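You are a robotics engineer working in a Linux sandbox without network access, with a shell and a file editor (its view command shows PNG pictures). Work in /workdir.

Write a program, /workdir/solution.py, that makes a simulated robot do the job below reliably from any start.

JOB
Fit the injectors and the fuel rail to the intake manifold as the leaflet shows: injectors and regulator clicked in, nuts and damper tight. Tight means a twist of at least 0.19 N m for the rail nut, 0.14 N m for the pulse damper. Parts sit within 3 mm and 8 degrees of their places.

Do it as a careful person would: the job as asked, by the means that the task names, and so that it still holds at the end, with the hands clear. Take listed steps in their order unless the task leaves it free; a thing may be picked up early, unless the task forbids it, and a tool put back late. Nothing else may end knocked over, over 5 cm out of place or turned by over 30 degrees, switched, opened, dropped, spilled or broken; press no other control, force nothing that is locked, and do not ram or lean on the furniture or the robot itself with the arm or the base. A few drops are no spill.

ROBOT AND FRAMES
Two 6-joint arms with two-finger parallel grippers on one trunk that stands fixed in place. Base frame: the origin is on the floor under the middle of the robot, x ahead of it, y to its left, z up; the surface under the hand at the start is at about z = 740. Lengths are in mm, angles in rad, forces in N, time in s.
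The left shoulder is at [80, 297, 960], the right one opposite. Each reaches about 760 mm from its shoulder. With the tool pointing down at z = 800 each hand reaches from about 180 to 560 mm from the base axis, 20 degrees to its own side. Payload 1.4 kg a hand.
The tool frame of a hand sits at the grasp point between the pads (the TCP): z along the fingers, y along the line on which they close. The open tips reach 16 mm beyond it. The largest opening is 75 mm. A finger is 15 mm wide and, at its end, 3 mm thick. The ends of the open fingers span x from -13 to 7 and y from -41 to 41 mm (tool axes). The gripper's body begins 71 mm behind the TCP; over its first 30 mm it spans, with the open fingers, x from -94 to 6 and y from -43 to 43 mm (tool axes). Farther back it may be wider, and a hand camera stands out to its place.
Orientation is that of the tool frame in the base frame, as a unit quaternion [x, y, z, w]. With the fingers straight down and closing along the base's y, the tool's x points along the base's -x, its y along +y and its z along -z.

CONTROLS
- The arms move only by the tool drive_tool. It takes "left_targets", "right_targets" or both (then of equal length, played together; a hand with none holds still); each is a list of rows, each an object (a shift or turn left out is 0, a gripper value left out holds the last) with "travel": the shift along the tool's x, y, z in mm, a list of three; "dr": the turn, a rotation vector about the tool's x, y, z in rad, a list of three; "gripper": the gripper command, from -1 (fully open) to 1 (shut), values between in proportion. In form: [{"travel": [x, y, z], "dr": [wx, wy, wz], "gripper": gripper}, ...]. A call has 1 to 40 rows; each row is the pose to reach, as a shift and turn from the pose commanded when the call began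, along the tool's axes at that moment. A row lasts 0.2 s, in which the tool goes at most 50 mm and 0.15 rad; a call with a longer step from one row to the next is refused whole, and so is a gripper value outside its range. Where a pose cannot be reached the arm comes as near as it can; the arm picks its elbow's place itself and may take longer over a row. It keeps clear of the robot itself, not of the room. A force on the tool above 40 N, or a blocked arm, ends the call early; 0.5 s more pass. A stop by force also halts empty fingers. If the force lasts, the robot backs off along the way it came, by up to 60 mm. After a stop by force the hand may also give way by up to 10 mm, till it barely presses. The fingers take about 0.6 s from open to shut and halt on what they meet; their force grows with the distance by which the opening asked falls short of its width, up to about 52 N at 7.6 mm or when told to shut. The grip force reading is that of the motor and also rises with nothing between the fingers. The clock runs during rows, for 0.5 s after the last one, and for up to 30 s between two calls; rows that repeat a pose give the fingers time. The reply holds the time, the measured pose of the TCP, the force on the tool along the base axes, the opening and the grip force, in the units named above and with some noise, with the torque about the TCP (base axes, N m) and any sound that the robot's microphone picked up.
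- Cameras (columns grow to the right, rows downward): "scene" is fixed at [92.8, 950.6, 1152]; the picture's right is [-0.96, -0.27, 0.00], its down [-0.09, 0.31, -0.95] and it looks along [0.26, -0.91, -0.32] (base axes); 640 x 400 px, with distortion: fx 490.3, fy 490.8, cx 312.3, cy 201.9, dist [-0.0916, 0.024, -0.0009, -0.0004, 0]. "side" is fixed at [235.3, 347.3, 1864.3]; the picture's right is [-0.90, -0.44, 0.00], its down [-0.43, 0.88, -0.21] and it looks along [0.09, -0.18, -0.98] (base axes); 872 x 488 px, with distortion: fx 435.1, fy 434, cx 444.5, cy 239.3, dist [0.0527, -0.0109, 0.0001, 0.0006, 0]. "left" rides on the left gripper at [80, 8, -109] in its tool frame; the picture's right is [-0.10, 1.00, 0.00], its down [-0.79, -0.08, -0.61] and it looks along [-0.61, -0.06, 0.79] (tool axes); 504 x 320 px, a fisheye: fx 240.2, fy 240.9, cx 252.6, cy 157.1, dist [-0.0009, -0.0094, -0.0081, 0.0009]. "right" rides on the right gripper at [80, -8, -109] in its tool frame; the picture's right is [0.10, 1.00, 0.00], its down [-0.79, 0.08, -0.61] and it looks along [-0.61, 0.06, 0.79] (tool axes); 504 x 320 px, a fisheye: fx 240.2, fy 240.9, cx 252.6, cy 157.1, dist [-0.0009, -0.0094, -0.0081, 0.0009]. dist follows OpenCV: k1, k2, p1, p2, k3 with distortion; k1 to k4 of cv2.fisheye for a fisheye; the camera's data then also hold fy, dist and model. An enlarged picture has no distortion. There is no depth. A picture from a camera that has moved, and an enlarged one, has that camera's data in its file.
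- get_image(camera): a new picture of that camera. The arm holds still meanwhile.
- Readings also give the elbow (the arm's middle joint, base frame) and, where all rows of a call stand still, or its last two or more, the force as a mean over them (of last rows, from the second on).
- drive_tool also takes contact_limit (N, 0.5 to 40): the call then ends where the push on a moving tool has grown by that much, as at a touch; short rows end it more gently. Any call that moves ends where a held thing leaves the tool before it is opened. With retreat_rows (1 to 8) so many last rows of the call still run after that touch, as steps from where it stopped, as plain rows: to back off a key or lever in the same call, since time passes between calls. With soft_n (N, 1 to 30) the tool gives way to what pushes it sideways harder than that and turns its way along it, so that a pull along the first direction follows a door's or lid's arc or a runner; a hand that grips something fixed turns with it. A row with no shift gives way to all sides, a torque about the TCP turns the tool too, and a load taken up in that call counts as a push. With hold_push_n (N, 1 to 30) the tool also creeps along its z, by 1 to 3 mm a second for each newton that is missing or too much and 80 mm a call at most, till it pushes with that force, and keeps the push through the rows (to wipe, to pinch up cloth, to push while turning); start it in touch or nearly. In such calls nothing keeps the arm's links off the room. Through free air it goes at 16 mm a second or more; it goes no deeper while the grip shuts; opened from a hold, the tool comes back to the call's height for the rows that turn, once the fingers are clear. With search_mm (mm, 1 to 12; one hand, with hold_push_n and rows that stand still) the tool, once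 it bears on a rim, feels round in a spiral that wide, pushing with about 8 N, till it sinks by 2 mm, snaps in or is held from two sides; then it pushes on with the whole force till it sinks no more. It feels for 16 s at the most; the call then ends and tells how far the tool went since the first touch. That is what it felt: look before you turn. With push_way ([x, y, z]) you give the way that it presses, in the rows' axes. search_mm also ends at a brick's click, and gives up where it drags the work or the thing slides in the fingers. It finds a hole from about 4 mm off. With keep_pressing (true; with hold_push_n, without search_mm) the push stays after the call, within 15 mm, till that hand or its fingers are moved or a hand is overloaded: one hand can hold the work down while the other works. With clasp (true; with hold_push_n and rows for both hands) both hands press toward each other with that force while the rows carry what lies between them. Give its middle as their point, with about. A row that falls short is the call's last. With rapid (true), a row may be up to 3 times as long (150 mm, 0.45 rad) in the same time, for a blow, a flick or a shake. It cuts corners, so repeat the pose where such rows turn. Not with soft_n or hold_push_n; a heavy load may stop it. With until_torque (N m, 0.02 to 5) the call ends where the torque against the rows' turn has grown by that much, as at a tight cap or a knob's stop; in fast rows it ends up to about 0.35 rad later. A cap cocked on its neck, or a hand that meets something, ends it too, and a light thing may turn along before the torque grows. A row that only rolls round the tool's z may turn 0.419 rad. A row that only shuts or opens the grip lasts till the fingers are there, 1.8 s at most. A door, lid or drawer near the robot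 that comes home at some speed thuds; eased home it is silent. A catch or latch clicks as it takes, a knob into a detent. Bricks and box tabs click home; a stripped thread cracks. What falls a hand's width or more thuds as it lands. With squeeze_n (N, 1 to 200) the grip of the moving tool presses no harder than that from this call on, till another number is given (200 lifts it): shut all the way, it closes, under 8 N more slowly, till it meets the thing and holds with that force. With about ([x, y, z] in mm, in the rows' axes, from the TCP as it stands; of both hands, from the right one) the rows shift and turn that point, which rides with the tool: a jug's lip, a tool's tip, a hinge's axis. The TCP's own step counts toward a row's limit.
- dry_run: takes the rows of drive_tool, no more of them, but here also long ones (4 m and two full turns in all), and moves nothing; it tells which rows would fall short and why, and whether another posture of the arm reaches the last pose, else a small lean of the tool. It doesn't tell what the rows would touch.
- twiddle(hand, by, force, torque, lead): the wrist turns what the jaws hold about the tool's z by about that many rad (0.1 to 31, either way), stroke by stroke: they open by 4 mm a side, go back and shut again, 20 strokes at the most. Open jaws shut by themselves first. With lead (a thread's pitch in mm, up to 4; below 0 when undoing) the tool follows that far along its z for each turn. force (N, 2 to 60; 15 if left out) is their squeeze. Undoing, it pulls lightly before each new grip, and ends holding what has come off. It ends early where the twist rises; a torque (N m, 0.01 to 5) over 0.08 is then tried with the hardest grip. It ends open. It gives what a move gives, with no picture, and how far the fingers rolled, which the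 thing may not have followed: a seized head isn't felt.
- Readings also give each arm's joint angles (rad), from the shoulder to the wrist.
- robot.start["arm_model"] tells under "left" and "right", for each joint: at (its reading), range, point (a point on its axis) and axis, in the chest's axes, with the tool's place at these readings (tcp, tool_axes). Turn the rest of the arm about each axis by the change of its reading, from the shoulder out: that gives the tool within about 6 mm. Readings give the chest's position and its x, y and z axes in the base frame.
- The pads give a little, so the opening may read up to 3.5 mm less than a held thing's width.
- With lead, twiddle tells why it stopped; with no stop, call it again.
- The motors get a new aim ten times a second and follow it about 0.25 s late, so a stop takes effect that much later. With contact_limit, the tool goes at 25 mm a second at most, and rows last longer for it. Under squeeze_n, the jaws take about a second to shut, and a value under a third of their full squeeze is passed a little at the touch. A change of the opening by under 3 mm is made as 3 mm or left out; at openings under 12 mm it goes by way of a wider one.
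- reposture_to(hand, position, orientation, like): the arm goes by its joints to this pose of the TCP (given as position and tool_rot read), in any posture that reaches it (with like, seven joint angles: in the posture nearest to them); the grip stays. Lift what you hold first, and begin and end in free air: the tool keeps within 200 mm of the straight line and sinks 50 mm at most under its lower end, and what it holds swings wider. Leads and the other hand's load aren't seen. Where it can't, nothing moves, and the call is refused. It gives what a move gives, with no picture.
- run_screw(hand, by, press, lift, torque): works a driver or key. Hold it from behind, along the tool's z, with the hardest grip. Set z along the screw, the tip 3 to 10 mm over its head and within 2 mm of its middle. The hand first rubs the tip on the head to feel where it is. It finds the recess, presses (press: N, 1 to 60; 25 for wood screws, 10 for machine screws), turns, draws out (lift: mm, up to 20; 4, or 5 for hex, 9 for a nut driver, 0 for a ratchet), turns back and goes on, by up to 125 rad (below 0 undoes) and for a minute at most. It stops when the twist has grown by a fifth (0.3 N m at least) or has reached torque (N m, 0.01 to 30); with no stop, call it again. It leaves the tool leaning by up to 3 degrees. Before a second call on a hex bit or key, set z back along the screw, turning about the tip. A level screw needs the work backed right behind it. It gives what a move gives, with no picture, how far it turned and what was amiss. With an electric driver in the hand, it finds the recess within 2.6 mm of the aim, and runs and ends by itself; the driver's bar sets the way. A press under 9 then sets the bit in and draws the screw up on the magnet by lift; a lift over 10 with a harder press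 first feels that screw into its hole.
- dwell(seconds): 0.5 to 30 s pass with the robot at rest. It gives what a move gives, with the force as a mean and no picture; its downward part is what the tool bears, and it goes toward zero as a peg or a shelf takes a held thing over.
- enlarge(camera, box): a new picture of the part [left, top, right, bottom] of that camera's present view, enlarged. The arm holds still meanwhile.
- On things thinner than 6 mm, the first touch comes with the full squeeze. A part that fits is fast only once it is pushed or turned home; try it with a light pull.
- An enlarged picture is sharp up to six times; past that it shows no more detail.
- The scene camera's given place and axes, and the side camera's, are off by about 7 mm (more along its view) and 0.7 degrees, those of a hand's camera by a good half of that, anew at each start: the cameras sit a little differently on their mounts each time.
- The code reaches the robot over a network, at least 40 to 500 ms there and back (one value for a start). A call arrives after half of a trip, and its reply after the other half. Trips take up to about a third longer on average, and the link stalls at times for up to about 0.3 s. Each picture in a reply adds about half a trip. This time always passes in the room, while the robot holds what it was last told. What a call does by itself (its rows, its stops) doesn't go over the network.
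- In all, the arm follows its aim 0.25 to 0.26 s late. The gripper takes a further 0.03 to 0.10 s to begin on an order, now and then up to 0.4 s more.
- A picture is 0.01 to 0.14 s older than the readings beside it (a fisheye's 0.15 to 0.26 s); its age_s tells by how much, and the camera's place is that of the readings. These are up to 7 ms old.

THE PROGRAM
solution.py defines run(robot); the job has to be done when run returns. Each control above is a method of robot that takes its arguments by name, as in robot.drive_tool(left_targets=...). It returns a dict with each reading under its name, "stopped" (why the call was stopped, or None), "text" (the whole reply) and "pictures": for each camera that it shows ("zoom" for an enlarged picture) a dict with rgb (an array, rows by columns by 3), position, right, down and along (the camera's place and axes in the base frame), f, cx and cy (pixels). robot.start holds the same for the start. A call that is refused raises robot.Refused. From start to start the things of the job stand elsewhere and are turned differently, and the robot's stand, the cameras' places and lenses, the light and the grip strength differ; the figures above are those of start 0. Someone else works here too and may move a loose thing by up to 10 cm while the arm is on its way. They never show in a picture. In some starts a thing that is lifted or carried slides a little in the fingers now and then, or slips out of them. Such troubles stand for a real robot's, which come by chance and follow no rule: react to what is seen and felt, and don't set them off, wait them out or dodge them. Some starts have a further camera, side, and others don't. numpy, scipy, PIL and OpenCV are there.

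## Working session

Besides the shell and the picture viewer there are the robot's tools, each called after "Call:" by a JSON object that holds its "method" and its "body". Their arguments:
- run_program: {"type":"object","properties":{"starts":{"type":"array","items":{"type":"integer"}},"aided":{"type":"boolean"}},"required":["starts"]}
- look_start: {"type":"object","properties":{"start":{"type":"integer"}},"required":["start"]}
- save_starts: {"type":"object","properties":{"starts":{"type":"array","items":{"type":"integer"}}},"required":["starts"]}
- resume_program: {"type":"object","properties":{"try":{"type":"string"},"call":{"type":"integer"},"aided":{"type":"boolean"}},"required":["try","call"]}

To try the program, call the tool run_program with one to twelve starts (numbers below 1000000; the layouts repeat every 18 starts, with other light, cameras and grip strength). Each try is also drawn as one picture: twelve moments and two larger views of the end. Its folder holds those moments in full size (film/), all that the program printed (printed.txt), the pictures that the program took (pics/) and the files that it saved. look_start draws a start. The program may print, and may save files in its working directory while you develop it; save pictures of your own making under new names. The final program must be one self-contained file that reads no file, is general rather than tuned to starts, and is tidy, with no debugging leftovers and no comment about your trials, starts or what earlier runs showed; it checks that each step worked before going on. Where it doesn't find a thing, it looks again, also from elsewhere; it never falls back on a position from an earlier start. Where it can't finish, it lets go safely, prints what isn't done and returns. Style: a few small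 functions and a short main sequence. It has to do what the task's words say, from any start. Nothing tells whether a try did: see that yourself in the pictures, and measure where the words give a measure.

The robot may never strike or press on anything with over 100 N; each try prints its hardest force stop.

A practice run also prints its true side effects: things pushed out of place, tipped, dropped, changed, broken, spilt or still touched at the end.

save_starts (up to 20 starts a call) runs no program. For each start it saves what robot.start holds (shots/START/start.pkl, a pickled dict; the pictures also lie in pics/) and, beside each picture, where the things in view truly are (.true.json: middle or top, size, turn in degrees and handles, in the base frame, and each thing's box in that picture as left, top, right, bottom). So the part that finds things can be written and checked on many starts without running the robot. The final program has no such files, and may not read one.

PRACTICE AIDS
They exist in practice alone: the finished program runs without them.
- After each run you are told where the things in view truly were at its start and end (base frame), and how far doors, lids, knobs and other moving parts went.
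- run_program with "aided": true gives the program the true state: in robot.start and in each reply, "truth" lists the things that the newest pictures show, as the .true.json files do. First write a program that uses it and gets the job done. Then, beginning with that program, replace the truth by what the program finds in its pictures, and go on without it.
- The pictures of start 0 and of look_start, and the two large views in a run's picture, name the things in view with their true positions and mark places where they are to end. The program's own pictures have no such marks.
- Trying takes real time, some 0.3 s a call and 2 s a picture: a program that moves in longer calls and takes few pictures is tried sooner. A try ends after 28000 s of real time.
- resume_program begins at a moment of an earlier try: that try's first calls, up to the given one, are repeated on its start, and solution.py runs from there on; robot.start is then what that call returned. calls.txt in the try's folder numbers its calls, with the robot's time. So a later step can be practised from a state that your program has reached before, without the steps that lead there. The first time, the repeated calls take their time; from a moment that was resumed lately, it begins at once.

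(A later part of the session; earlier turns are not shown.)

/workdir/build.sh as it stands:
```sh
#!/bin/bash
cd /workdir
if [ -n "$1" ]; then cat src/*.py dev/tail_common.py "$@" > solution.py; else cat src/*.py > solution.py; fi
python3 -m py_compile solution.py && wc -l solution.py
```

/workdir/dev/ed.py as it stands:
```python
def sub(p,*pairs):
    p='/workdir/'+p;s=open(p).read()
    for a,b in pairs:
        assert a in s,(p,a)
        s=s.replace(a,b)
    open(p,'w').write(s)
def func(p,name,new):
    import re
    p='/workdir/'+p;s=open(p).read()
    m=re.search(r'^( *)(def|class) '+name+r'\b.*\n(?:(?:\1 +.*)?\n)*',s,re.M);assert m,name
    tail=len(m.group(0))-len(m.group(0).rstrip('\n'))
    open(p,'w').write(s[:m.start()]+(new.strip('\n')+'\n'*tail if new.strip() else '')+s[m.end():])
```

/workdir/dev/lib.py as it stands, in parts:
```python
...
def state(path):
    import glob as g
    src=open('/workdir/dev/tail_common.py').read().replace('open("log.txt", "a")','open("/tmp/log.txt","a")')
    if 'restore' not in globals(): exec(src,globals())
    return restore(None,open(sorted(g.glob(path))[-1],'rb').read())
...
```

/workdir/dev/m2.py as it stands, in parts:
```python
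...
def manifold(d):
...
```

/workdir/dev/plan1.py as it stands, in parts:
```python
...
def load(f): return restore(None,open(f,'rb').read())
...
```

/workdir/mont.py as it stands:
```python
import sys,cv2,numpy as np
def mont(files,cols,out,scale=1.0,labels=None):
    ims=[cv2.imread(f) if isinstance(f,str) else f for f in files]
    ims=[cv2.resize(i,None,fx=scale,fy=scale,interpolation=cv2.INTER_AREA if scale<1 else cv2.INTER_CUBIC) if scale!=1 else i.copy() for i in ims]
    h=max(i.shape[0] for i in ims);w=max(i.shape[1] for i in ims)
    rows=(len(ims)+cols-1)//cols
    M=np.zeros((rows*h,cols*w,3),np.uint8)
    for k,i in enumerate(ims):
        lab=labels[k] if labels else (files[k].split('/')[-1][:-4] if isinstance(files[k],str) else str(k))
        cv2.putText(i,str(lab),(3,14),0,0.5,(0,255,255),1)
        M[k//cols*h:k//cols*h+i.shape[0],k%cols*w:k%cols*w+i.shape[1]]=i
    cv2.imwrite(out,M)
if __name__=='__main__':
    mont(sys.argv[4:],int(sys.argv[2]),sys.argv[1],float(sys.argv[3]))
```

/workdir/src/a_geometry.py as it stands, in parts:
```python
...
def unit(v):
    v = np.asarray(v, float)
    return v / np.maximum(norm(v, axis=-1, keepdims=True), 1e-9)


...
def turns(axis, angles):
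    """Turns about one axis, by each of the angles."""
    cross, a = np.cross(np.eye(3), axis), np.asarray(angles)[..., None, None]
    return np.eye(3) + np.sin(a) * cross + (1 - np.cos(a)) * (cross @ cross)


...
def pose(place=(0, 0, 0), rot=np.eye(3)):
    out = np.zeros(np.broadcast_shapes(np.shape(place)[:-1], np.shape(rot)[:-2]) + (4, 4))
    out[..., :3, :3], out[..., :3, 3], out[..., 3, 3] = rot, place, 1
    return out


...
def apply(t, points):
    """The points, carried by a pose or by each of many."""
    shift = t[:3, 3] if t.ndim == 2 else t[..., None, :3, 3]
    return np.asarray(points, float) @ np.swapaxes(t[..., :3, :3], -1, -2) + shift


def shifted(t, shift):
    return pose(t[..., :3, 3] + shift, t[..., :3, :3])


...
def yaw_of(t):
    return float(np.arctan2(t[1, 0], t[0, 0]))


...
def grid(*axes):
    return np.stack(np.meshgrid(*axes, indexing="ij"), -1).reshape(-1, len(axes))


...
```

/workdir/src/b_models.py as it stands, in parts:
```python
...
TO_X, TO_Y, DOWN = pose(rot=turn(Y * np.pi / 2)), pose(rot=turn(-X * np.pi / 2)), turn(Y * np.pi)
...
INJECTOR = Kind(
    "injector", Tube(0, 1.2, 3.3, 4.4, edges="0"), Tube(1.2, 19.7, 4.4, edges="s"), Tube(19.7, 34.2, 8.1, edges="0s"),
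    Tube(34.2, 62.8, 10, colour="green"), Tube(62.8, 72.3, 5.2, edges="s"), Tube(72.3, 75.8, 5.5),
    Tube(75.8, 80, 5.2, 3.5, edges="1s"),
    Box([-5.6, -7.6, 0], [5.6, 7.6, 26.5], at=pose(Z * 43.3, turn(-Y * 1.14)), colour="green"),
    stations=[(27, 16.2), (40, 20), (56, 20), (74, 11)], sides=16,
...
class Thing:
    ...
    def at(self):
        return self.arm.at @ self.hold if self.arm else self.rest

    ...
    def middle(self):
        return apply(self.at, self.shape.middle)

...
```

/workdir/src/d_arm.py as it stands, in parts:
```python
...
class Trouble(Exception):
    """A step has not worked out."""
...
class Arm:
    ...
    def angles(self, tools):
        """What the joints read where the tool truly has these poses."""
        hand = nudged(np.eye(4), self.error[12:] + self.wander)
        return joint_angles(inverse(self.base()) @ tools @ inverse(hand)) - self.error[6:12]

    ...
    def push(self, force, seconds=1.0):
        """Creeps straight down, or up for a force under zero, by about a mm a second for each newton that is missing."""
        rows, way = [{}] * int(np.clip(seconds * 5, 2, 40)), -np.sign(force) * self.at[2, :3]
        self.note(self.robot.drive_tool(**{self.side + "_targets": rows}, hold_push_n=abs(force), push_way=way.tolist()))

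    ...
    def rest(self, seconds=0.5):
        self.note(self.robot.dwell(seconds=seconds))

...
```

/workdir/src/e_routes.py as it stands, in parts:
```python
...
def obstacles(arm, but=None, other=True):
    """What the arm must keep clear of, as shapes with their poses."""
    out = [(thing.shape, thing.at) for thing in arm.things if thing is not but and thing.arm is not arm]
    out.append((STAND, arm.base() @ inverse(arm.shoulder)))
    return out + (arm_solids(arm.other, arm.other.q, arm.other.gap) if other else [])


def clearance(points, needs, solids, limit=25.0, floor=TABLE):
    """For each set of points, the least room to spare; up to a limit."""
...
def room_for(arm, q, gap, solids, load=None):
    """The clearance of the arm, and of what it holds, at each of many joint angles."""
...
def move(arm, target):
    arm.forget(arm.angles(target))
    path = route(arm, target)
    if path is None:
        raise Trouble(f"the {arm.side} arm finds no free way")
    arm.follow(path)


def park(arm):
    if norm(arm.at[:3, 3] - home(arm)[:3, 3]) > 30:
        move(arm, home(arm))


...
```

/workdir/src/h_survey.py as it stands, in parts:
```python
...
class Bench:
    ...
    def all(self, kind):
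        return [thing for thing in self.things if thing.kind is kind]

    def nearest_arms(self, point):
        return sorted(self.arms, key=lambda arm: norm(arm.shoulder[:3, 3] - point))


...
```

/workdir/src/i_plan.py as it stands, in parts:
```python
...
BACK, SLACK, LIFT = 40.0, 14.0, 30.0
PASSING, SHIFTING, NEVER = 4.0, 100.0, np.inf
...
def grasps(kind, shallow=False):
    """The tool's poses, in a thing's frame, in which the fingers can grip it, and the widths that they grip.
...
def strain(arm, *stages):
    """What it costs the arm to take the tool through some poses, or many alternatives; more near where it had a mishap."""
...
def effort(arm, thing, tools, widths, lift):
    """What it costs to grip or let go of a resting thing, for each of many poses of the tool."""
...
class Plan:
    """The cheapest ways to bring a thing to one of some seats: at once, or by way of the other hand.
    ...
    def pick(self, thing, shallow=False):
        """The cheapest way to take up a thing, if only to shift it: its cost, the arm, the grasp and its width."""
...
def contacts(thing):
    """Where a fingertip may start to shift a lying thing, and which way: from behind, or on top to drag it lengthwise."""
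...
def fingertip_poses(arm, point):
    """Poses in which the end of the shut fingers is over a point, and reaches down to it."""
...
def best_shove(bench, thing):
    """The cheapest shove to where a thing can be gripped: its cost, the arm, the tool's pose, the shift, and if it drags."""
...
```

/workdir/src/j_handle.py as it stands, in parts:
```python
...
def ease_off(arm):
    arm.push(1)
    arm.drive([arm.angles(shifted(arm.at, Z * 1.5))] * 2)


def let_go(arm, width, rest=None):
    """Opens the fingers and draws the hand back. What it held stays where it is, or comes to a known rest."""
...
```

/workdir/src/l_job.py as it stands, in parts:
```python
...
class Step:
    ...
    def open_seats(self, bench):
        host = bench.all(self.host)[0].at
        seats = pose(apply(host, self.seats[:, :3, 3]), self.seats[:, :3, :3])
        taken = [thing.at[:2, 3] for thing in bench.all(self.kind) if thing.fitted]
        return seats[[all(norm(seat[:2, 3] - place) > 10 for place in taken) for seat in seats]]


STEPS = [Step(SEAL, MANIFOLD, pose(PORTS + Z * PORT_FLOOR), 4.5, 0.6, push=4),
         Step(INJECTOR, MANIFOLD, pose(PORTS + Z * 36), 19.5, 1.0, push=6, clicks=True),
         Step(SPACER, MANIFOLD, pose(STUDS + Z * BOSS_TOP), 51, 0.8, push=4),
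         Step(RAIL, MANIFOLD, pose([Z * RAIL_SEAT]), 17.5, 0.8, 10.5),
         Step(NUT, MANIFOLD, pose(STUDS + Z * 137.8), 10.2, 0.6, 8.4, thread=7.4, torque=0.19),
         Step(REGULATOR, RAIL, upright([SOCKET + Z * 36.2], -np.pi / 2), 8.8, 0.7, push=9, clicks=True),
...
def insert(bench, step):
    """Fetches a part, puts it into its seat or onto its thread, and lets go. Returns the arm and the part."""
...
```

```bash
cd /workdir; cat dev/t_shove.py; cat dev/full.py; cat dev/trace.py; cat dev/lib.py; ls dev; ls runs/043_start20/st runs/047_start20 runs/046_start20
```

```text
def body(b):
    K=INJECTOR if b.manifold.at[0,3]>560 else REGULATOR
    seats=STEPS[1].open_seats(b) if K is INJECTOR else b.manifold.at@upright([SOCKET+Z*139],-np.pi/2)
    tr=None
    if K is INJECTOR:
        t=sorted(b.all(K),key=lambda t:t.middle[0])[-2]
        c,arm,g,w=Plan(b,t,seats,30).pick(t);pick_up(arm,t,g,w);put_away(b,arm);save(b,'cleared')
    for _ in range(4):
        try:
            if tr: recover(b,tr);look_for(b,K,b.last_seen.pop(K,None)) if isinstance(tr,Lost) else 0
            t=max(b.all(K),key=lambda t:t.middle[0]);log('AT',t.middle,near(t))
            arm,seat=fetch(b,[t],seats,20);log('FETCHED',arm.side);break
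        except Trouble as e: tr=e
_sl=Arm.slide
def sl(arm,target,pace=1.0,within=None):
    if pace==0.2:
        a=arm.at
        for s in np.linspace(0,1,5):
            if s: _sl(arm,shifted(arm.at,(target[:3,3]-a[:3,3])/4),pace)
            arm.rest();st(arm,'drag');t=max(B[0].all(INJECTOR),key=lambda t:t.middle[0]);snap(arm.picture(apply(arm.at,Z*15),110),'drag',[]);log(near(t),arm.at[:3,:3].T.round(2).tolist())
    else: _sl(arm,target,pace,within)
Arm.slide=sl
def body(b):
    try:
        if 'BLOB' not in globals(): survey(b)
        work(b)
    except Trouble as t: log('GAVE UP',t);print('GAVE UP',t)
    clear_hands(b);log('LEFT',[s.kind.name for s in steps_left(b)])
B=[None];VW=[None]
def st(arm,tag=''):
    b=B[0];t=arm.load
    log('   ',tag,arm.side[0],'F',arm.force,'gap',arm.gap,('load '+rel(b,t.at)) if t else apply(inverse(b.manifold.at),apply(arm.at,PINCH)).round(1))
def tru(name):
    log('    truth',name,[(t['centre'],t['yaw'],t['tilt']) for t in (B[0].arms[0].robot.truth or []) if t['name']==name])
def _ref(r,views,thing,*a,**k): VW[0]=(r[0],views)
traced('refine',_ref)
PRE=[None]
def _look(r,arm,thing,doubt):
    log('  look',arm.side,thing.kind.name,f'{VW[0][0]:.2f}','moved',(thing.middle-PRE[0]).round(1),rel(B[0],thing.at));snap(VW[0][1][-1],'look',[thing])
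traced('look',_look,lambda arm,thing,d:PRE.__setitem__(0,thing.middle))
def _hold(r,arm):
    d=difference(PRE[0],arm.load.hold)*DEG;log('  hold',arm.side,f'{r or 0:.2f}',d.round(1),'gap',arm.gap);[snap(v,f'hold{i}') for i,v in enumerate(VW[0][1])]
traced('check_hold',_hold,lambda arm:PRE.__setitem__(0,arm.load.hold))
def _m0(views,thing=None,*a): PRE[0]=({v.arm:v.arm.at for v in views},thing and thing.hold,time.time());dump(views,thing)
def _m1(r,views,thing=None,*a):
    log('  measure',f'{r:.2f} {time.time()-PRE[0][2]:.1f}s',*[f'{a.side[0]}{(a.at[:3,3]-t[:3,3]).round(1)}' for a,t in PRE[0][0].items()],*([f'hold{(difference(PRE[0][1],thing.hold)*DEG).round(1)}'] if thing and thing.arm else []),rel(B[0],thing.at) if thing else '')
    [snap(v,f'm{i}') for i,v in enumerate(views) if v.model!='fisheye' or r<.5]
def dump(views,thing):
    os.makedirs('kv',exist_ok=True);save(B[0],'m','kv')
    pickle.dump((thing and B[0].things.index(thing),[dict(side=v.arm.side,rgb=cv2.imencode('.jpg',v.rgb,[cv2.IMWRITE_JPEG_QUALITY,97,cv2.IMWRITE_JPEG_SAMPLING_FACTOR,cv2.IMWRITE_JPEG_SAMPLING_FACTOR_444])[1],d={k:x for k,x in v.__dict__.items() if k not in('rgb','smooth','arm','hand')}) for v in views]),open(f'kv/{Counted.n:04d}_v.pkl','wb'))
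traced('measure',_m1,_m0)
def _gr(arm,thing,g,w):
    g=inverse(thing.kind.spine)@g;log('grip',arm.side,thing.kind.name,f'h{apply(g,PINCH)[2]:.0f} t{np.arccos(-g[2,2]):.2f}',rel(B[0],thing.at))
traced('grip',lambda r,arm,*a:st(arm,'gripped'),_gr)
def still(arm,n=3,**o):
    r=arm.robot.drive_tool(**{arm.side+'_targets':[{}]*n},**o);arm.note(r);return r
def way(arm): return (-arm.at[2,:3]).tolist()
_run=run
def run(robot):
    if 'BLOBS' in globals(): globals()['BLOB']=base64.b64decode(BLOBS[min(BLOBS,key=lambda t:abs(t-robot.start['time_s']))])
    robot=Counted(robot);bench=B[0]=restore(robot,BLOB) if 'BLOB' in globals() else Bench(robot)
    try: body(bench)
    except Exception: log(traceback.format_exc());print(traceback.format_exc()[-300:])
    save(bench,'end')
def see(arm,t,size=70):
    measure([v for a in (arm,arm.other) for v in pictures(a,apply(t.at,STUDS+Z*20) if t.kind is RAIL else [t.middle],size)],t)
TN={SEAL:'injector seal',INJECTOR:'fuel injector',SPACER:'rail spacer',RAIL:'fuel rail',NUT:'rail nut',REGULATOR:'pressure regulator',DAMPER:'pulse damper'}
def near(t):
    c=[x for x in (B[0].arms[0].robot.truth or []) if x['name']==TN[t.kind]]
    if not c: return ''
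    x=min(c,key=lambda x:norm(x['centre']-t.middle));return f"true {x['centre']} {x['yaw']} {x['tilt']}"
_follow=Arm.follow
def follow_(arm,*a,**k):
    try: _follow(arm,*a,**k)
    finally:
        if norm(arm.force)>13: st(arm,'FORCE')
Arm.follow=follow_
_push=Arm.push
def push_(arm,f,*a,**k):
    r=_push(arm,f,*a,**k)
    if f!=1: st(arm,f'push{f} {k or ""}')
    return r
Arm.push=push_
_press=Arm.press
def press_(arm,p,f):
    r=_press(arm,p,f);st(arm,f'press{f}');return r
Arm.press=press_
traced('swing',lambda r,arm,t,g,by,*a,**k:by>0 and log('    swing',f'{by:.2f}',bool(r),apply(inverse(B[0].manifold.at),apply(arm.at,PINCH)).round(1),'Mz',arm.moment[2],'gap',arm.gap,f'z {t.at[2,3]-740:.1f}',near(t)))
traced('tighten',lambda r,arm,t,tq,room:log('    tighten',r,f'{tq:.2f} {room:.2f}',arm.moment[2],arm.gap,near(t)))
traced('best_strokes',lambda r,arm,*a:log('  strokes',arm.side,f'{r[0]:.2f}',len(r)>1 and (f't{np.arccos(-r[1][2,2]):.2f}',np.round(r[2:],2))))
traced('is_seated',lambda r,e,t:log('  seated',r,near(t)))
traced('fit_part',lambda r,b,s:(save(b,s.kind.name),log('FITTED',s.kind.name,f'{b.arms[0].robot.t:.0f}s',usage())))
def _insp(r,bench,kind,place):
    log('inspect',kind.name,place.round(),f'{r[0]:.2f}',r[1] is not None and rel(bench,r[1]))
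    if r[1] is not None: snap(LAST[0],f'insp_{kind.name}_{r[0]:.2f}',[Thing(kind,r[1])])
LAST=[None]
traced('close_view',lambda r,*a:r and LAST.__setitem__(0,r))
traced('inspect',_insp)
traced('find_large',lambda r,v,k:log('large',k.name,f'{r[0]:.2f}',r[1] is not None and rel(B[0],r[1])))
traced('find_leaflet',lambda r,v,k:log('large leaflet',f'{r[0]:.2f}',r[1] is not None and rel(B[0],r[1])))
def _sv(r,b):
    log('SURVEY',{k.name:len(b.all(k)) for k in [*PARTS,*LARGE] if len(b.all(k))!=PARTS.get(k,1)},b.manifold.at[:3,3],usage());save(b,'survey')
traced('survey',_sv)
def _rc(b,t): log('TROUBLE',t,''.join(f' <{f.name}' for f in traceback.extract_tb(t.__traceback__)[::-1] if f.name!='g'));save(b,'trouble')
traced('recover',lambda r,*a:log('recovered',r),_rc)
traced('look_for',lambda *a:0,lambda b,k,n=None:log('LOOK_FOR',k.name,n))
traced('put_away',lambda *a:0,lambda b,a:log('PUT_AWAY',a.side))
traced('set_down',lambda *a:0,lambda a,p:log('SET_DOWN',a.side,rel(B[0],p)))
traced('press_flat',lambda *a:0,lambda a,p,o:log('PRESS_FLAT',a.side))
traced('twist_of',lambda r,*a:abs(r)>.05 and log('  TWIST',r))
traced('start_thread',lambda r,a:log('  thread',r,near(a.load)))
traced('line_up',lambda r,arm,*a:save(B[0],'lined'))
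traced('best_shove',lambda r,b,t:log('SHOVE',t.middle,r[0],r[3],r[4]))
import glob,pickle,sys,os,json
sys.path.insert(0,'/workdir')
from mont import mont
for f in sorted(glob.glob('/workdir/src/*.py')): exec(compile(open(f).read(),f,'exec'))
np.set_printoptions(suppress=True,precision=2,linewidth=170)
def draw(view,items,im=None,k=1,col=(0,255,255),step=1.0,screens=()):
    if im is None: im=cv2.resize(view.rgb[...,::-1],None,fx=k,fy=k,interpolation=cv2.INTER_CUBIC) if k!=1 else view.rgb[...,::-1].copy()
    for shape,T in items:
        o=Outline(view,shape,inverse(view.at)@T,[(s,inverse(view.at)@t) for s,t in screens],step)
        for p in (o.origin+.5)*k-.5:
            x,y=int(round(p[0])),int(round(p[1]))
            if 0<=y<im.shape[0] and 0<=x<im.shape[1]: im[y,x]=col
    return im
def tri(obs):
    A=np.zeros((3,3));b=np.zeros(3)
    for v,p in obs:
        r=v.rays([p])[0];M=np.eye(3)-np.outer(r,r);A+=M;b+=M@v.at[:3,3]
    x=np.linalg.solve(A,b)
    return x,[round(float(norm(v.project(x)-p)),1) for v,p in obs]
class Bag: pass
def load_rec(path):
    rec,man,TR=pickle.load(open(path,'rb'));out=[]
    for r in rec:
        v=View.__new__(View);v.__dict__.update(r['d']);v.rgb=cv2.imdecode(r['rgb'],1)
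        v.smooth=cv2.GaussianBlur(np.log(v.rgb.astype(np.float32)+12),(0,0),.8)
        v.tag=r['tag'];v.hand=[(fingers(round(r['gap'])),inverse(r['mount']))];v.arm=Bag();v.arm.side=r['side'];v.arm.things=[];v.arm.mount=r['mount'];v.arm.other=Bag();v.arm.other.at=r['other'];v.arm.other.gap=75
        out.append(v)
    return out,man,TR
def state(path):
    import glob as g
    src=open('/workdir/dev/tail_common.py').read().replace('open("log.txt", "a")','open("/tmp/log.txt","a")')
    if 'restore' not in globals(): exec(src,globals())
    return restore(None,open(sorted(g.glob(path))[-1],'rb').read())
def pic(path,arm):
    d=json.load(open(path.replace('.png','.json')));d['rgb']=cv2.imread(path)[...,::-1]
    view=View(d);arm.set_read(view.given@inverse(arm.given_mount))
    view.at,view.arm=arm.at@arm.mount,arm;view.hand=[(fingers(round(arm.gap)),inverse(arm.mount))]
    return view
def kv(run,n):
    b=state(f'{run}/kv/{n:04d}_m.pkl');i,vs=pickle.load(open(f'{run}/kv/{n:04d}_v.pkl','rb'));out=[]
    for r in vs:
        v=View.__new__(View);v.__dict__.update(r['d']);v.rgb=cv2.imdecode(r['rgb'],1)
        v.smooth=cv2.GaussianBlur(np.log(v.rgb.astype(np.float32)+12),(0,0),.8)
        v.arm=b.arms[r['side']=='right'];v.hand=[(fingers(round(v.arm.gap)),inverse(v.arm.mount))];out.append(v)
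    return b,(b.things[i] if i else None),out
def kvs(run): return sorted(int(os.path.basename(f)[:4]) for f in glob.glob(run+'/kv/*_v.pkl'))
c1.py
d1.py
dimfit.py
e1.py
e2.py
e3.py
e4.py
e5.py
e6.py
e7.py
ed.py
f1.py
f2.py
f3.py
f4.py
full.py
g1.py
h1.py
h2.py
h3.py
k1.py
k2.py
k3.py
k4.py
lg.sh
lib.py
m1.py
m2.py
m3.py
p1.py
p2.py
p3.py
plan1.py
prof.py
q1.py
r1.py
r2.py
run_survey.py
st1.py
t1.py
t_shove.py
t_survey.py
tail_common.py
trace.py
v1.py
y1.py
runs/043_start20/st:
0128_survey.pkl
0183_lined.pkl
0197_seal.pkl
0242_lined.pkl
0293_seal.pkl
0350_lined.pkl
0365_seal.pkl
0413_lined.pkl
0427_seal.pkl
0437_trouble.pkl
0468_trouble.pkl
0543_lined.pkl
0558_injector.pkl
0663_lined.pkl
0678_injector.pkl
0690_trouble.pkl
0790_lined.pkl
0816_lined.pkl
0861_lined.pkl
0913_lined.pkl
0946_lined.pkl
0952_trouble.pkl
1028_lined.pkl
1071_lined.pkl
1104_lined.pkl
1126_lined.pkl
1183_lined.pkl
1187_trouble.pkl
1217_lined.pkl
1249_lined.pkl
1289_lined.pkl
1323_lined.pkl
1357_lined.pkl
1361_trouble.pkl
1384_lined.pkl
1408_lined.pkl
1432_lined.pkl
1456_lined.pkl
1477_lined.pkl
1481_trouble.pkl
1597_lined.pkl
1722_trouble.pkl
1769_lined.pkl
1793_lined.pkl
1819_lined.pkl
1856_lined.pkl
1890_lined.pkl
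1896_trouble.pkl
1967_lined.pkl
2013_lined.pkl
2110_lined.pkl
2161_lined.pkl
2194_lined.pkl
2198_trouble.pkl
2285_lined.pkl
2300_injector.pkl
2300_trouble.pkl
2317_trouble.pkl
2331_trouble.pkl
2345_trouble.pkl
2359_trouble.pkl
2373_trouble.pkl
2387_trouble.pkl
2401_trouble.pkl
2416_end.pkl

runs/046_start20:
calls.txt
film
film.png
log.txt
ov
pics
printed.txt
solution.py
st

runs/047_start20:
calls.txt
film
film.png
log.txt
ov
pics
printed.txt
solution.py
st
```

```bash
cd /workdir; ls runs/047_start20/st; cat > /tmp/e.py <<'E'
import sys;sys.path.insert(0,'dev')
from ed import *
func('src/i_plan.py','best_shove','''def best_shove(bench, thing):
    """The cheapest shove to where a thing can be gripped: its cost, the arm, the tool's pose, the shift, and if it drags."""
    arm, best = bench.nearest_arms(thing.middle)[0], (NEVER, None, None, None, None)
    (tools, widths), skin = grasps(thing.kind), apply(thing.at, thing.kind.skin)
    for (start, way, drags), length in itertools.product(contacts(thing), (25, 45, 70, 110)):
        shifts, hands = np.linspace(0, length, 6)[:, None] * way, fingertip_poses(arm, start)
        cost = strain(arm, hands, shifted(hands, Z * LIFT), shifted(hands, shifts[-1])) + length / 100
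        cost += np.abs(hands[:, :3, 0] @ way) + drags * (2 + np.abs(hands[:, :3, 0] @ np.c_[12 * Z, 5 * way]).sum(1))
        if clearance(skin + shifts[1:, None], 0.0, obstacles(arm, thing, False), floor=-np.inf).min() < -2:
            continue
        for shift, but in [(Z * LIFT, None), (Z * 3 * drags, None)] + [(shift - Z * 2 * drags, thing) for shift in shifts]:
            if (live := cost < best[0]).any():
                room = room_for(arm, arm.angles(shifted(hands[live], shift)), 0, obstacles(arm, but, False))
                cost[live] += np.where(room > -1, 2 / (np.maximum(room, -1) + 2), NEVER)
        if cost.min() < best[0]:
            after = shifted(thing.at, shifts[-1]) @ thing.kind.twins[:, None] @ tools
            nearer = shifts[-1] @ unit(arm.shoulder[:3, 3] - start)
            cost += min(effort(arm, thing, after, widths, LIFT).min(), 80 - nearer / 3 if nearer > 15 else NEVER)
            best = min(best, (cost.min(), arm, hands[cost.argmin()], shifts[-1], drags), key=lambda way: way[0])
    return best
''')
E
python3 /tmp/e.py; cat > /tmp/t.py <<'E'
import sys,time;sys.path.insert(0,'/workdir/dev')
from lib import *
import lib
b=state('/workdir/runs/047_start20/st/*cleared*')
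for t in b.things: print(t.kind.name,t.middle.round(),np.degrees(yaw_of(t.at)).round(), t.at[:3,2].round(2))
t=max(b.all(INJECTOR),key=lambda t:t.middle[0])
for k in range(4):
    t0=time.time();r=best_shove(b,t);print(time.time()-t0,r[0],r[3],r[4])
    if r[1] is None: break
    print(r[2].round(2))
    t.rest=shifted(t.rest,r[3])
    p=Plan(b,t,STEPS[1].open_seats(b),40).pick(t);print('pick',p[0])
    if p[0]<NEVER: break
E
OMP_NUM_THREADS=1 python3 /tmp/t.py
```

```text
0148_trouble.pkl
0162_trouble.pkl
0176_trouble.pkl
0190_end.pklTraceback (most recent call last):
  File "/tmp/t.py", line 4, in <module>
    b=state('/workdir/runs/047_start20/st/*cleared*')
  File "/workdir/dev/lib.py", line 33, in state
    return restore(None,open(sorted(g.glob(path))[-1],'rb').read())
                             ~~~~~~~~~~~~~~~~~~~~^^^^
IndexError: list index out of range
```

```bash
cd /workdir; cat > /tmp/t.py <<'E'
import sys,time;sys.path.insert(0,'/workdir/dev')
from lib import *
import lib
b=state('/workdir/runs/043_start20/st/*survey*')
for t in b.things: print(t.kind.name,t.middle.round(),np.degrees(yaw_of(t.at)).round(), t.at[:3,2].round(2))
I=sorted(b.all(INJECTOR),key=lambda t:t.middle[0])
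t=I[-1]
for o in I[:-1]: b.things.remove(o)
t.rest=shifted(t.rest,Z*(750-t.middle[2]))
for k in range(4):
    t0=time.time();r=best_shove(b,t);print(time.time()-t0,r[0],r[3],r[4])
    if r[1] is None: break
    print(r[2].round(2))
    t.rest=shifted(t.rest,r[3])
    p=Plan(b,t,STEPS[1].open_seats(b),40).pick(t);print('pick',p[0])
    if p[0]<NEVER: break
E
OMP_NUM_THREADS=1 python3 /tmp/t.py; python3 -c "
import json,glob
for f in glob.glob('shots/2/**/*side*.true.json',recursive=True)+glob.glob('shots/2/**/*scene*.true.json',recursive=True)[:1]:
    print(f); d=json.load(open(f))
    for t in (d if isinstance(d,list) else d.get('things',d)): print({k:v for k,v in t.items() if k!='box'})
    break
"
```

```text
manifold [631.  51. 814.] 0.0 [0. 0. 1.]
seal board [575. 349. 754.] 0.0 [ 0.   -0.01  1.  ]
fittings board [ 568. -276.  747.] 0.0 [0.   0.01 1.  ]
rail [452.  79. 776.] -6.0 [-0.01 -0.    1.  ]
rail rest [596. 609. 757.] -88.0 [ 0.02 -0.01  1.  ]
leaflet [914.  26. 872.] 14.0 [0.06 0.02 1.  ]
nut driver [ 647. -317.  809.] -179.0 [-0.    0.01  1.  ]
spacer [ 495. -223.  777.] 180.0 [0.02 0.01 1.  ]
spacer [ 495. -274.  776.] 179.0 [0.02 0.01 1.  ]
nut [ 554. -224.  764.] -119.0 [-0.01 -0.    1.  ]
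nut [ 554. -274.  764.] -179.0 [-0.01 -0.    1.  ]
damper [ 523. -317.  777.] 179.0 [0.01 0.   1.  ]
regulator [ 414. -178.  757.] -178.0 [-0.05  0.97 -0.24]
seal [493. 397. 774.] 176.0 [-0. -0.  1.]
seal [517. 365. 774.] -180.0 [ 0. -0.  1.]
seal [493. 334. 774.] 176.0 [-0. -0.  1.]
seal [517. 302. 773.] 178.0 [0. 0. 1.]
injector [533. 231. 759.] -81.0 [-0.98  0.02 -0.21]
injector [805. 445. 754.] 112.0 [-0.93 -0.38 -0.  ]
injector [430. 423. 749.] 172.0 [-0.14 -0.99  0.01]
injector [672. 481. 751.] -104.0 [ 0.97 -0.25  0.01]
1.9848549365997314 78.62676033534268 [-41.71 -16.89  -0.  ] True
[[ -0.08   0.47   0.88 782.37]
 [  0.94   0.32  -0.09 445.58]
 [ -0.32   0.82  -0.47 772.69]
 [  0.     0.     0.     1.  ]]
pick inf
7.405776023864746 6.949633418574152 [-77.78  77.78   0.  ] False
[[ -0.19   0.56   0.81 769.24]
 [  0.88   0.46  -0.12 409.43]
 [ -0.44   0.69  -0.57 766.54]
 [  0.     0.     0.     1.  ]]
pick 12.80749368934365
shots/2/pics/000_side.true.json
{'name': 'injector seal', 'centre': [490.0, 398.0, 772.0], 'size': [22.0, 22.0, 13.0], 'yaw': -90.0, 'tilt': 0, 'foot_top_z': [766.0, 779.0]}
{'name': 'injector seal', 'centre': [514.0, 366.0, 772.0], 'size': [22.0, 22.0, 13.0], 'yaw': -90.0, 'tilt': 0, 'foot_top_z': [766.0, 779.0]}
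{'name': 'injector seal', 'centre': [490.0, 334.0, 772.0], 'size': [22.0, 22.0, 13.0], 'yaw': -90.0, 'tilt': 0, 'foot_top_z': [766.0, 779.0]}
{'name': 'injector seal', 'centre': [514.0, 302.0, 772.0], 'size': [22.0, 22.0, 13.0], 'yaw': -90.0, 'tilt': 0, 'foot_top_z': [766.0, 779.0]}
{'name': 'rail spacer', 'centre': [492.0, -224.0, 783.0], 'size': [19.0, 19.0, 34.0], 'yaw': -90.0, 'tilt': 0, 'foot_top_z': [766.0, 800.0]}
{'name': 'rail spacer', 'centre': [492.0, -274.0, 783.0], 'size': [19.0, 19.0, 34.0], 'yaw': -90.0, 'tilt': 0, 'foot_top_z': [766.0, 800.0]}
{'name': 'fuel rail', 'centre': [451.0, 80.0, 777.0], 'size': [360.0, 49.0, 47.0], 'yaw': -95.0, 'tilt': 0, 'foot_top_z': [754.0, 801.0]}
{'name': 'fuel injector', 'centre': [666.0, 481.0, 749.0], 'size': [20.0, 37.0, 80.0], 'yaw': 76.0, 'tilt': 90, 'foot_top_z': [738.0, 761.0]}
{'name': 'fuel injector', 'centre': [802.0, 445.0, 749.0], 'size': [20.0, 37.0, 80.0], 'yaw': -67.0, 'tilt': 90, 'foot_top_z': [738.0, 761.0]}
{'name': 'fuel injector', 'centre': [528.0, 233.0, 760.0], 'size': [20.0, 37.0, 80.0], 'yaw': 72.0, 'tilt': 104, 'foot_top_z': [732.0, 788.0]}
{'name': 'fuel injector', 'centre': [427.0, 424.0, 749.0], 'size': [20.0, 37.0, 80.0], 'yaw': -8.0, 'tilt': 90, 'foot_top_z': [738.0, 761.0]}
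{'name': 'rail nut', 'centre': [552.0, -224.0, 771.0], 'size': [17.0, 17.0, 10.0], 'yaw': -90.0, 'tilt': 0, 'foot_top_z': [766.0, 776.0]}
{'name': 'rail nut', 'centre': [552.0, -274.0, 771.0], 'size': [17.0, 17.0, 10.0], 'yaw': -90.0, 'tilt': 0, 'foot_top_z': [766.0, 776.0]}
{'name': 'pressure regulator', 'centre': [413.0, -177.0, 758.0], 'size': [50.0, 35.0, 43.0], 'yaw': -179.0, 'tilt': 104, 'foot_top_z': [735.0, 780.0]}
{'name': 'pulse damper', 'centre': [522.0, -317.0, 781.0], 'size': [32.0, 31.0, 30.0], 'yaw': -90.0, 'tilt': 0, 'foot_top_z': [766.0, 796.0]}
{'name': 'fittings board', 'centre': [567.0, -269.0, 753.0], 'size': [150.0, 210.0, 26.0], 'yaw': -90.0, 'tilt': 0, 'foot_top_z': [740.0, 766.0]}
```

```bash
cd /workdir; cat dev/tail_common.py; grep -l "left the tool" runs/*/log.txt runs/*/calls.txt 2>/dev/null | head -30; for f in $(grep -l "left the tool" runs/*/log.txt); do echo == $f; grep -B2 -A4 "left the tool" $f | cut -c1-170 | head -9; done 2>/dev/null | head -120
```

```text
# ================================================================ DEV ONLY
import pickle, time, traceback, base64, os
np.set_printoptions(suppress=True, precision=2, linewidth=190)
LOG = open("log.txt", "a")
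T0 = time.time()
DEG = np.array([1, 1, 1, 57.3, 57.3, 57.3])
cv2.setNumThreads(1)
try:
    import ctypes,re as _re
        _l=ctypes.CDLL(_p)
        for _n in ('openblas_set_num_threads','scipy_openblas_set_num_threads64_','scipy_openblas_set_num_threads','openblas_set_num_threads64_'):
            if hasattr(_l,_n): getattr(_l,_n)(1)
except Exception: pass
import resource
def usage(): return f'cpu {time.process_time():.0f}s mem {resource.getrusage(resource.RUSAGE_SELF).ru_maxrss//1024}M'
class Counted:
    n = 0
    def __init__(self, robot): self.robot, self.start, self.Refused, self.t, self.truth, self.pics = robot, robot.start, robot.Refused, 0, robot.start.get('truth'), 0
    def __getattr__(self, name):
        def call(**k):
            Counted.n += 1
            r = getattr(self.robot, name)(**k)
            self.t = r.get('time_s', self.t); self.last = r
            if r.get('truth'): self.truth = r['truth']
            txt = r.get('text', '')
            if r.get('stopped') or 'sound' in txt or 'heard' in txt or 'click' in txt or 'thud' in txt or 'crack' in txt:
                log('   !!', name, r.get('stopped'), {a: b for a, b in r.items() if a.startswith('sound')}, [l for l in txt.split('\n') if not l.startswith(('left', 'right', 'chest', 'time'))][:4])
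            return r
        return call
def log(*a):
    print(f"[{Counted.n:4d} {time.time()-T0:5.0f}]", *a, file=LOG, flush=True)
def truth(reply, name):
    return [t for t in (reply.get("truth") or []) if t["name"] == name]
KINDS = {k.name: k for k in list(globals().values()) if isinstance(k, Kind)}
def save(bench, tag, where='st'):
    arms = [{k: v for k, v in a.__dict__.items() if k not in ('robot', 'things', 'other', 'load', 'reply', 'whole')} for a in bench.arms]
    lens = [{k: v for k, v in a.whole.__dict__.items() if k in ('model', 'dist', 'focal', 'centre', 'size')} for a in bench.arms]
    things = [dict({k: v for k, v in t.__dict__.items() if k not in ('shape',)}, kind=t.kind.name, arm=t.arm and t.arm.side) for t in bench.things]
    os.makedirs(where, exist_ok=True)
    pickle.dump((Counted.n, arms, lens, things), open(f'{where}/{Counted.n:04d}_{tag}.pkl', 'wb'))
def restore(robot, blob):
    n, arms, lens, things = pickle.loads(blob); Counted.n = n
    b = Bench.__new__(Bench); b.things, b.views, b.arms, b.last_seen = [], [], [], {}
    for d, l in zip(arms, lens):
        a = Arm.__new__(Arm); a.__dict__.update(d); a.robot, a.things, a.load = robot, b.things, None; a.mishaps=d.get('mishaps',[]);a.sounds=d.get('sounds',[]);a.shut=d.get('shut',False)
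        if len(a.error)>18: a.wander=a.error[18:];a.error=a.error[:18];a.doubt=a.doubt[:18,:18]
        a.whole = View.__new__(View); a.whole.__dict__.update(l); b.arms.append(a)
    b.arms[0].other, b.arms[1].other = b.arms[::-1]
    for d in things:
        t = Thing(KINDS[d['kind']], d['rest']); t.__dict__.update(d, kind=t.kind, arm=d['arm'] and b.arms[d['arm'] == 'right'])
        if t.arm: t.arm.load = t
        if t.seat is None and t.fitted: t.seat=t.rest
        b.things.append(t)
    b.manifold = b.things[0]
    if robot: [a.note(robot.start) for a in b.arms]
    return b
def draw(view, items, col=(0, 255, 255), step=1.0):
    im = view.rgb[..., ::-1].copy()
    for shape, T, screens in items:
        o = Outline(view, shape, inverse(view.at) @ T, screens, step)
        for x, y in o.origin.round().astype(int): im[y, x] = col
    return im
def snap(view, tag, things=None):
    os.makedirs('ov', exist_ok=True)
    ts = view.arm.things if things is None else things
    im = draw(view, [(t.shape, t.at, screens_for(view, t)) for t in ts] + [(view.hand[0][0], view.at @ view.hand[0][1], [])], step=1.0 if view.model != 'fisheye' else 3)
    cv2.imwrite(f'ov/{Counted.n:04d}_{tag.replace(" ", "_")}.jpg', im, [cv2.IMWRITE_JPEG_QUALITY, 92])
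def rel(bench, at):
    d = inverse(bench.manifold.at) @ at
    return f'{d[:3,3].round(1)} z{d[:3,2].round(2)} x{d[:3,0].round(2)}'
def traced(name, after, before=None):
    f = globals()[name]
    def g(*a, **k):
        if before: before(*a, **k)
        try: r = f(*a, **k)
        except Trouble as e:
            if name in ('look', 'check_hold'): after(None, *a, **k)
            raise
        after(r, *a, **k); return r
    globals()[name] = g
runs/030_start0/log.txt
runs/032_start1/log.txt
runs/032_start3/log.txt
runs/043_start20/log.txt
runs/043_start26/log.txt
== runs/030_start0/log.txt
[1502   110] [0.38, 0.36, 0.16, 0.25, 0.31, 0.43] 30.0 true [426.0, 160.0, 896.0] 63.0 0
[1509   117] [0.49, 0.65, 0.64, 0.53, 0.44, 0.17] 30.0 true [426.0, 160.0, 896.0] 63.0 0
[1514   122]    !! drive_tool stopped in row 3 (left hand): the held thing left the tool; the commanded pose is now the measured one {} ['stopped in row 3 (left hand): th
[1516   123] [0.2, 0.26, 0.34, 0.41, 0.04, 0.03] 0.0 true [426.0, 160.0, 896.0] 66.0 0
== runs/032_start1/log.txt
[ 398   451]   measure 0.66 0.6s l[-0.8 -1.6  0.8] r[-0.3 -0.1  0.2] hold[ 0.5  0.1 -4.2  0.8 -0.3 -0.4] [ -2.7 129.6  47.9] z[0.03 0.01 1.  ] x[-0.69  0.72  0.01]
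[ 409   459]   measure 0.64 0.7s l[-1.  -0.7 -2.1] r[-0.1 -0.3 -0.4] hold[ 0.7  0.6 -0.7  3.1 -1.1  0.1] [ -1.7 130.9  46.9] z[0.05 0.02 1.  ] x[-0.7   0.71  0.02]
[ 412   461]    !! drive_tool stopped in row 1 (left hand): the held thing left the tool; the commanded pose is now the measured one {} ['stops so far: 4, the hardest at 
[ 412   461] TROUBLE the left arm was stopped on its way  <follow <settle <slide <line_up <enter <fit_part <carry_out
[ 418   463] recovered [556.67  81.2  801.89]
[ 418   463] LOOK_FOR seal [556.67  81.2  801.89]
[ 433   476] inspect seal [535.  27. 789.] 0.29 [  2.  132.2  36.9] z[-0.01 -0.02  1.  ] x[-1.    0.01 -0.01]
== runs/032_start3/log.txt
[1510  1256]     gripped r F [0.2 0.5 1.4] gap 12.0 [  42.3 -362.3   38.9]
[1513  1257]   hold right 0.74 [ 0.8  1.6  1.5  0.9 -0.6 -0.6] gap 12.0
[1515  1260]    !! drive_tool stopped in row 6 (right hand): the held thing left the tool; the commanded pose is now the measured one {} ['heard: thud', 'stops so far: 1,
[1515  1260] TROUBLE the right arm was stopped on its way  <follow <move <line_up <enter <fit_part <carry_out
[1519  1261] recovered [ 506.27 -156.1   912.12]
[1519  1261] LOOK_FOR nut [ 506.27 -156.1   912.12]
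[1527  1266] inspect nut [ 506. -179.  750.] 0.67 [ 68.5 -77.7   6.7] z[-0.02  0.03  1.  ] x[-0.98 -0.19 -0.01]
== runs/043_start20/log.txt
[ 461   433]   look left injector 0.44 moved [-3.1  1.2  1.6] [-10.2 176.5  25. ] z[-0.96  0.04 -0.28] x[ 0.16 -0.72 -0.67]
[ 467   435]     gripped l F [-2.1 -0.3  5. ] gap 15.6 [-34.3 176.8  18.2]
[ 468   435]    !! drive_tool stopped in row 3 (left hand): the held thing left the tool; the commanded pose is now the measured one {} ['stopped in row 3 (left hand): th
[ 468   435] TROUBLE the left arm was stopped on its way  <follow <follow_ <slide <lift <pick_up <fetch <insert <fit_part <carry_out <work
[ 472   436] recovered None
[ 472   436] LOOK_FOR injector [528.05 234.65 785.39]
[ 482   445] inspect injector [520. 237. 751.] 0.62 [ -9.7 177.2  26. ] z[-0.96  0.1  -0.27] x[-0.14 -0.98  0.11]
== runs/043_start26/log.txt
[1816  3427]     gripped r F [-2.1  0.8  0.1] gap 30.5 [  43.4 -399.5   46.3]
[1819  3429]   hold right 0.67 [ 0.1 -0.3 -0.2 -0.7 -0.4 -0. ] gap 30.5
[1820  3430]    !! drive_tool stopped in row 4 (right hand): the held thing left the tool; the commanded pose is now the measured one {} ['stops so far: 1', 'stopped in r
[1820  3430] TROUBLE the right arm was stopped on its way  <follow <follow_ <move <line_up <enter <insert <fit_part <carry_out <work
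[1824  3432] recovered None
[1824  3432] LOOK_FOR damper [ 523.85 -489.44  932.  ]
[1831  3438] inspect damper [ 518. -607.  767.] 0.11 [  62.2 -487.8   16.8] z[-0.53 -0.85  0.  ] x[-0. -0. -1.]
```

```bash
cd /workdir; cat > /tmp/e.py <<'E'
import sys;sys.path.insert(0,'dev')
from ed import *
func('src/m_main.py','put_away','''def laying_poses(bench, arm):
    """The tool's poses that have its load just over a free part of the table, and how far that is from lying at rest."""
    thing, (yaw, tilt) = arm.load, grid(np.arange(12) * np.pi / 6, np.arange(-0.6, 1, 0.15)).T
    hands = pose(rot=turns(Z, yaw) @ DOWN @ turns(-Y, tilt))
    skin, rises = apply(hands @ thing.hold, thing.kind.skin), (hands[:, None] @ thing.hold @ thing.kind.twins)[..., 2, 2]
    hands[:, :3, 3] = Z * 12 - np.c_[skin.mean(1)[:, :2], skin[..., 2].min(1)]
    leans = np.abs(np.arcsin(np.clip(rises, -1, 1)) - np.arcsin(thing.kind.rests[0][2, 2])).min(1)
    places = apply(bench.manifold.at, grid(range(-160, 100, 35), range(-420, 421, 35), [0]))
    places = places[clearance(places[:, None] + 12 * Z, 0.0, obstacles(arm, other=False), floor=-np.inf) > 20]
    return (pose(places)[:, None] @ hands).reshape(-1, 4, 4), np.tile(leans, len(places))


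def put_away(bench, arm):
    """Lays what the hand holds on a free part of the table."""
    thing, (tools, leans) = arm.load, laying_poses(bench, arm)
    cost = effort(arm, thing, tools, round(arm.gap), LIFT) + np.abs(tools[:, 1, 3]) / 200 + 8 * leans
    skin = apply(tools[cost < NEVER] @ thing.hold, thing.kind.skin)
    room = clearance(skin, 0.0, obstacles(arm, other=False), 40, -np.inf)
    cost[cost < NEVER] += np.where(room > 3, 60 / np.maximum(room, 3), NEVER)
    if cost.min() == NEVER:
        raise Trouble(f"there is no room to lay the {thing.kind.name} down")
    park(arm.other)
    move(arm, tools[cost.argmin()])
    arm.push(3, 6)
    ease_off(arm)
    let_go(arm, arm.gap)
''')
E
python3 /tmp/e.py; cat > /tmp/t.py <<'E'
import sys,time,resource;sys.path.insert(0,'/workdir/dev')
from lib import *
import lib
for f in sorted(glob.glob('/workdir/runs/043_start26/st/*lined*'))[::2]:
    b=state(f)
    arm=[a for a in b.arms if a.load][0];thing=arm.load
    t0=time.time();tools,leans=laying_poses(b,arm)
    cost = effort(arm, thing, tools, round(arm.gap), LIFT) + np.abs(tools[:, 1, 3]) / 200 + 8 * leans
    n=(cost<NEVER).sum()
    skin = apply(tools[cost < NEVER] @ thing.hold, thing.kind.skin)
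    room = clearance(skin, 0.0, obstacles(arm, other=False), 40, -np.inf)
    cost[cost < NEVER] += np.where(room > 3, 60 / np.maximum(room, 3), NEVER)
    i=cost.argmin();print(thing.kind.name,arm.side,len(tools),n,f'{time.time()-t0:.1f}s',cost[i].round(2),leans[i].round(2),tools[i][:3,3].round(),tools[i][:3,2].round(2),resource.getrusage(resource.RUSAGE_SELF).ru_maxrss//1024)
E
OMP_NUM_THREADS=1 python3 /tmp/t.py
```

```text
seal left 8184 2045 2.6s 2.33 0.03 [382.   5. 776.] [-0. -0. -1.] 112
seal right 8184 2672 3.7s 2.46 0.02 [380.   2. 777.] [ 0.28  0.49 -0.83] 122
injector right 8580 3048 3.4s 8.31 0.7 [384.   8. 808.] [ 0.    0.78 -0.62] 138
injector right 8580 3025 3.7s 8.07 0.67 [362.  47. 805.] [-0.28  0.49 -0.83] 138
spacer right 8580 2817 4.1s 2.07 0.0 [379.   1. 790.] [ 0.22  0.38 -0.9 ] 153
rail right 8712 3041 3.7s 2.93 0.04 [317.  59. 794.] [-0.15  0.26 -0.96] 207
rail right 8712 3027 3.7s 2.87 0.04 [318.  59. 791.] [-0.15  0.26 -0.96] 207
nut right 8712 2590 3.5s 2.25 0.01 [310.   3. 771.] [ 0.22  0.38 -0.9 ] 207
damper right 8976 2750 3.8s 2.31 0.01 [312.   2. 782.] [ 0.    0.56 -0.83] 207
```

```bash
cd /workdir; ./build.sh dev/trace.py dev/full.py; free -m
```

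```text
2374 solution.py
               total        used        free      shared  buff/cache   available
Mem:            3984         379        3477          13         373        3605
Swap:              0           0           0
```

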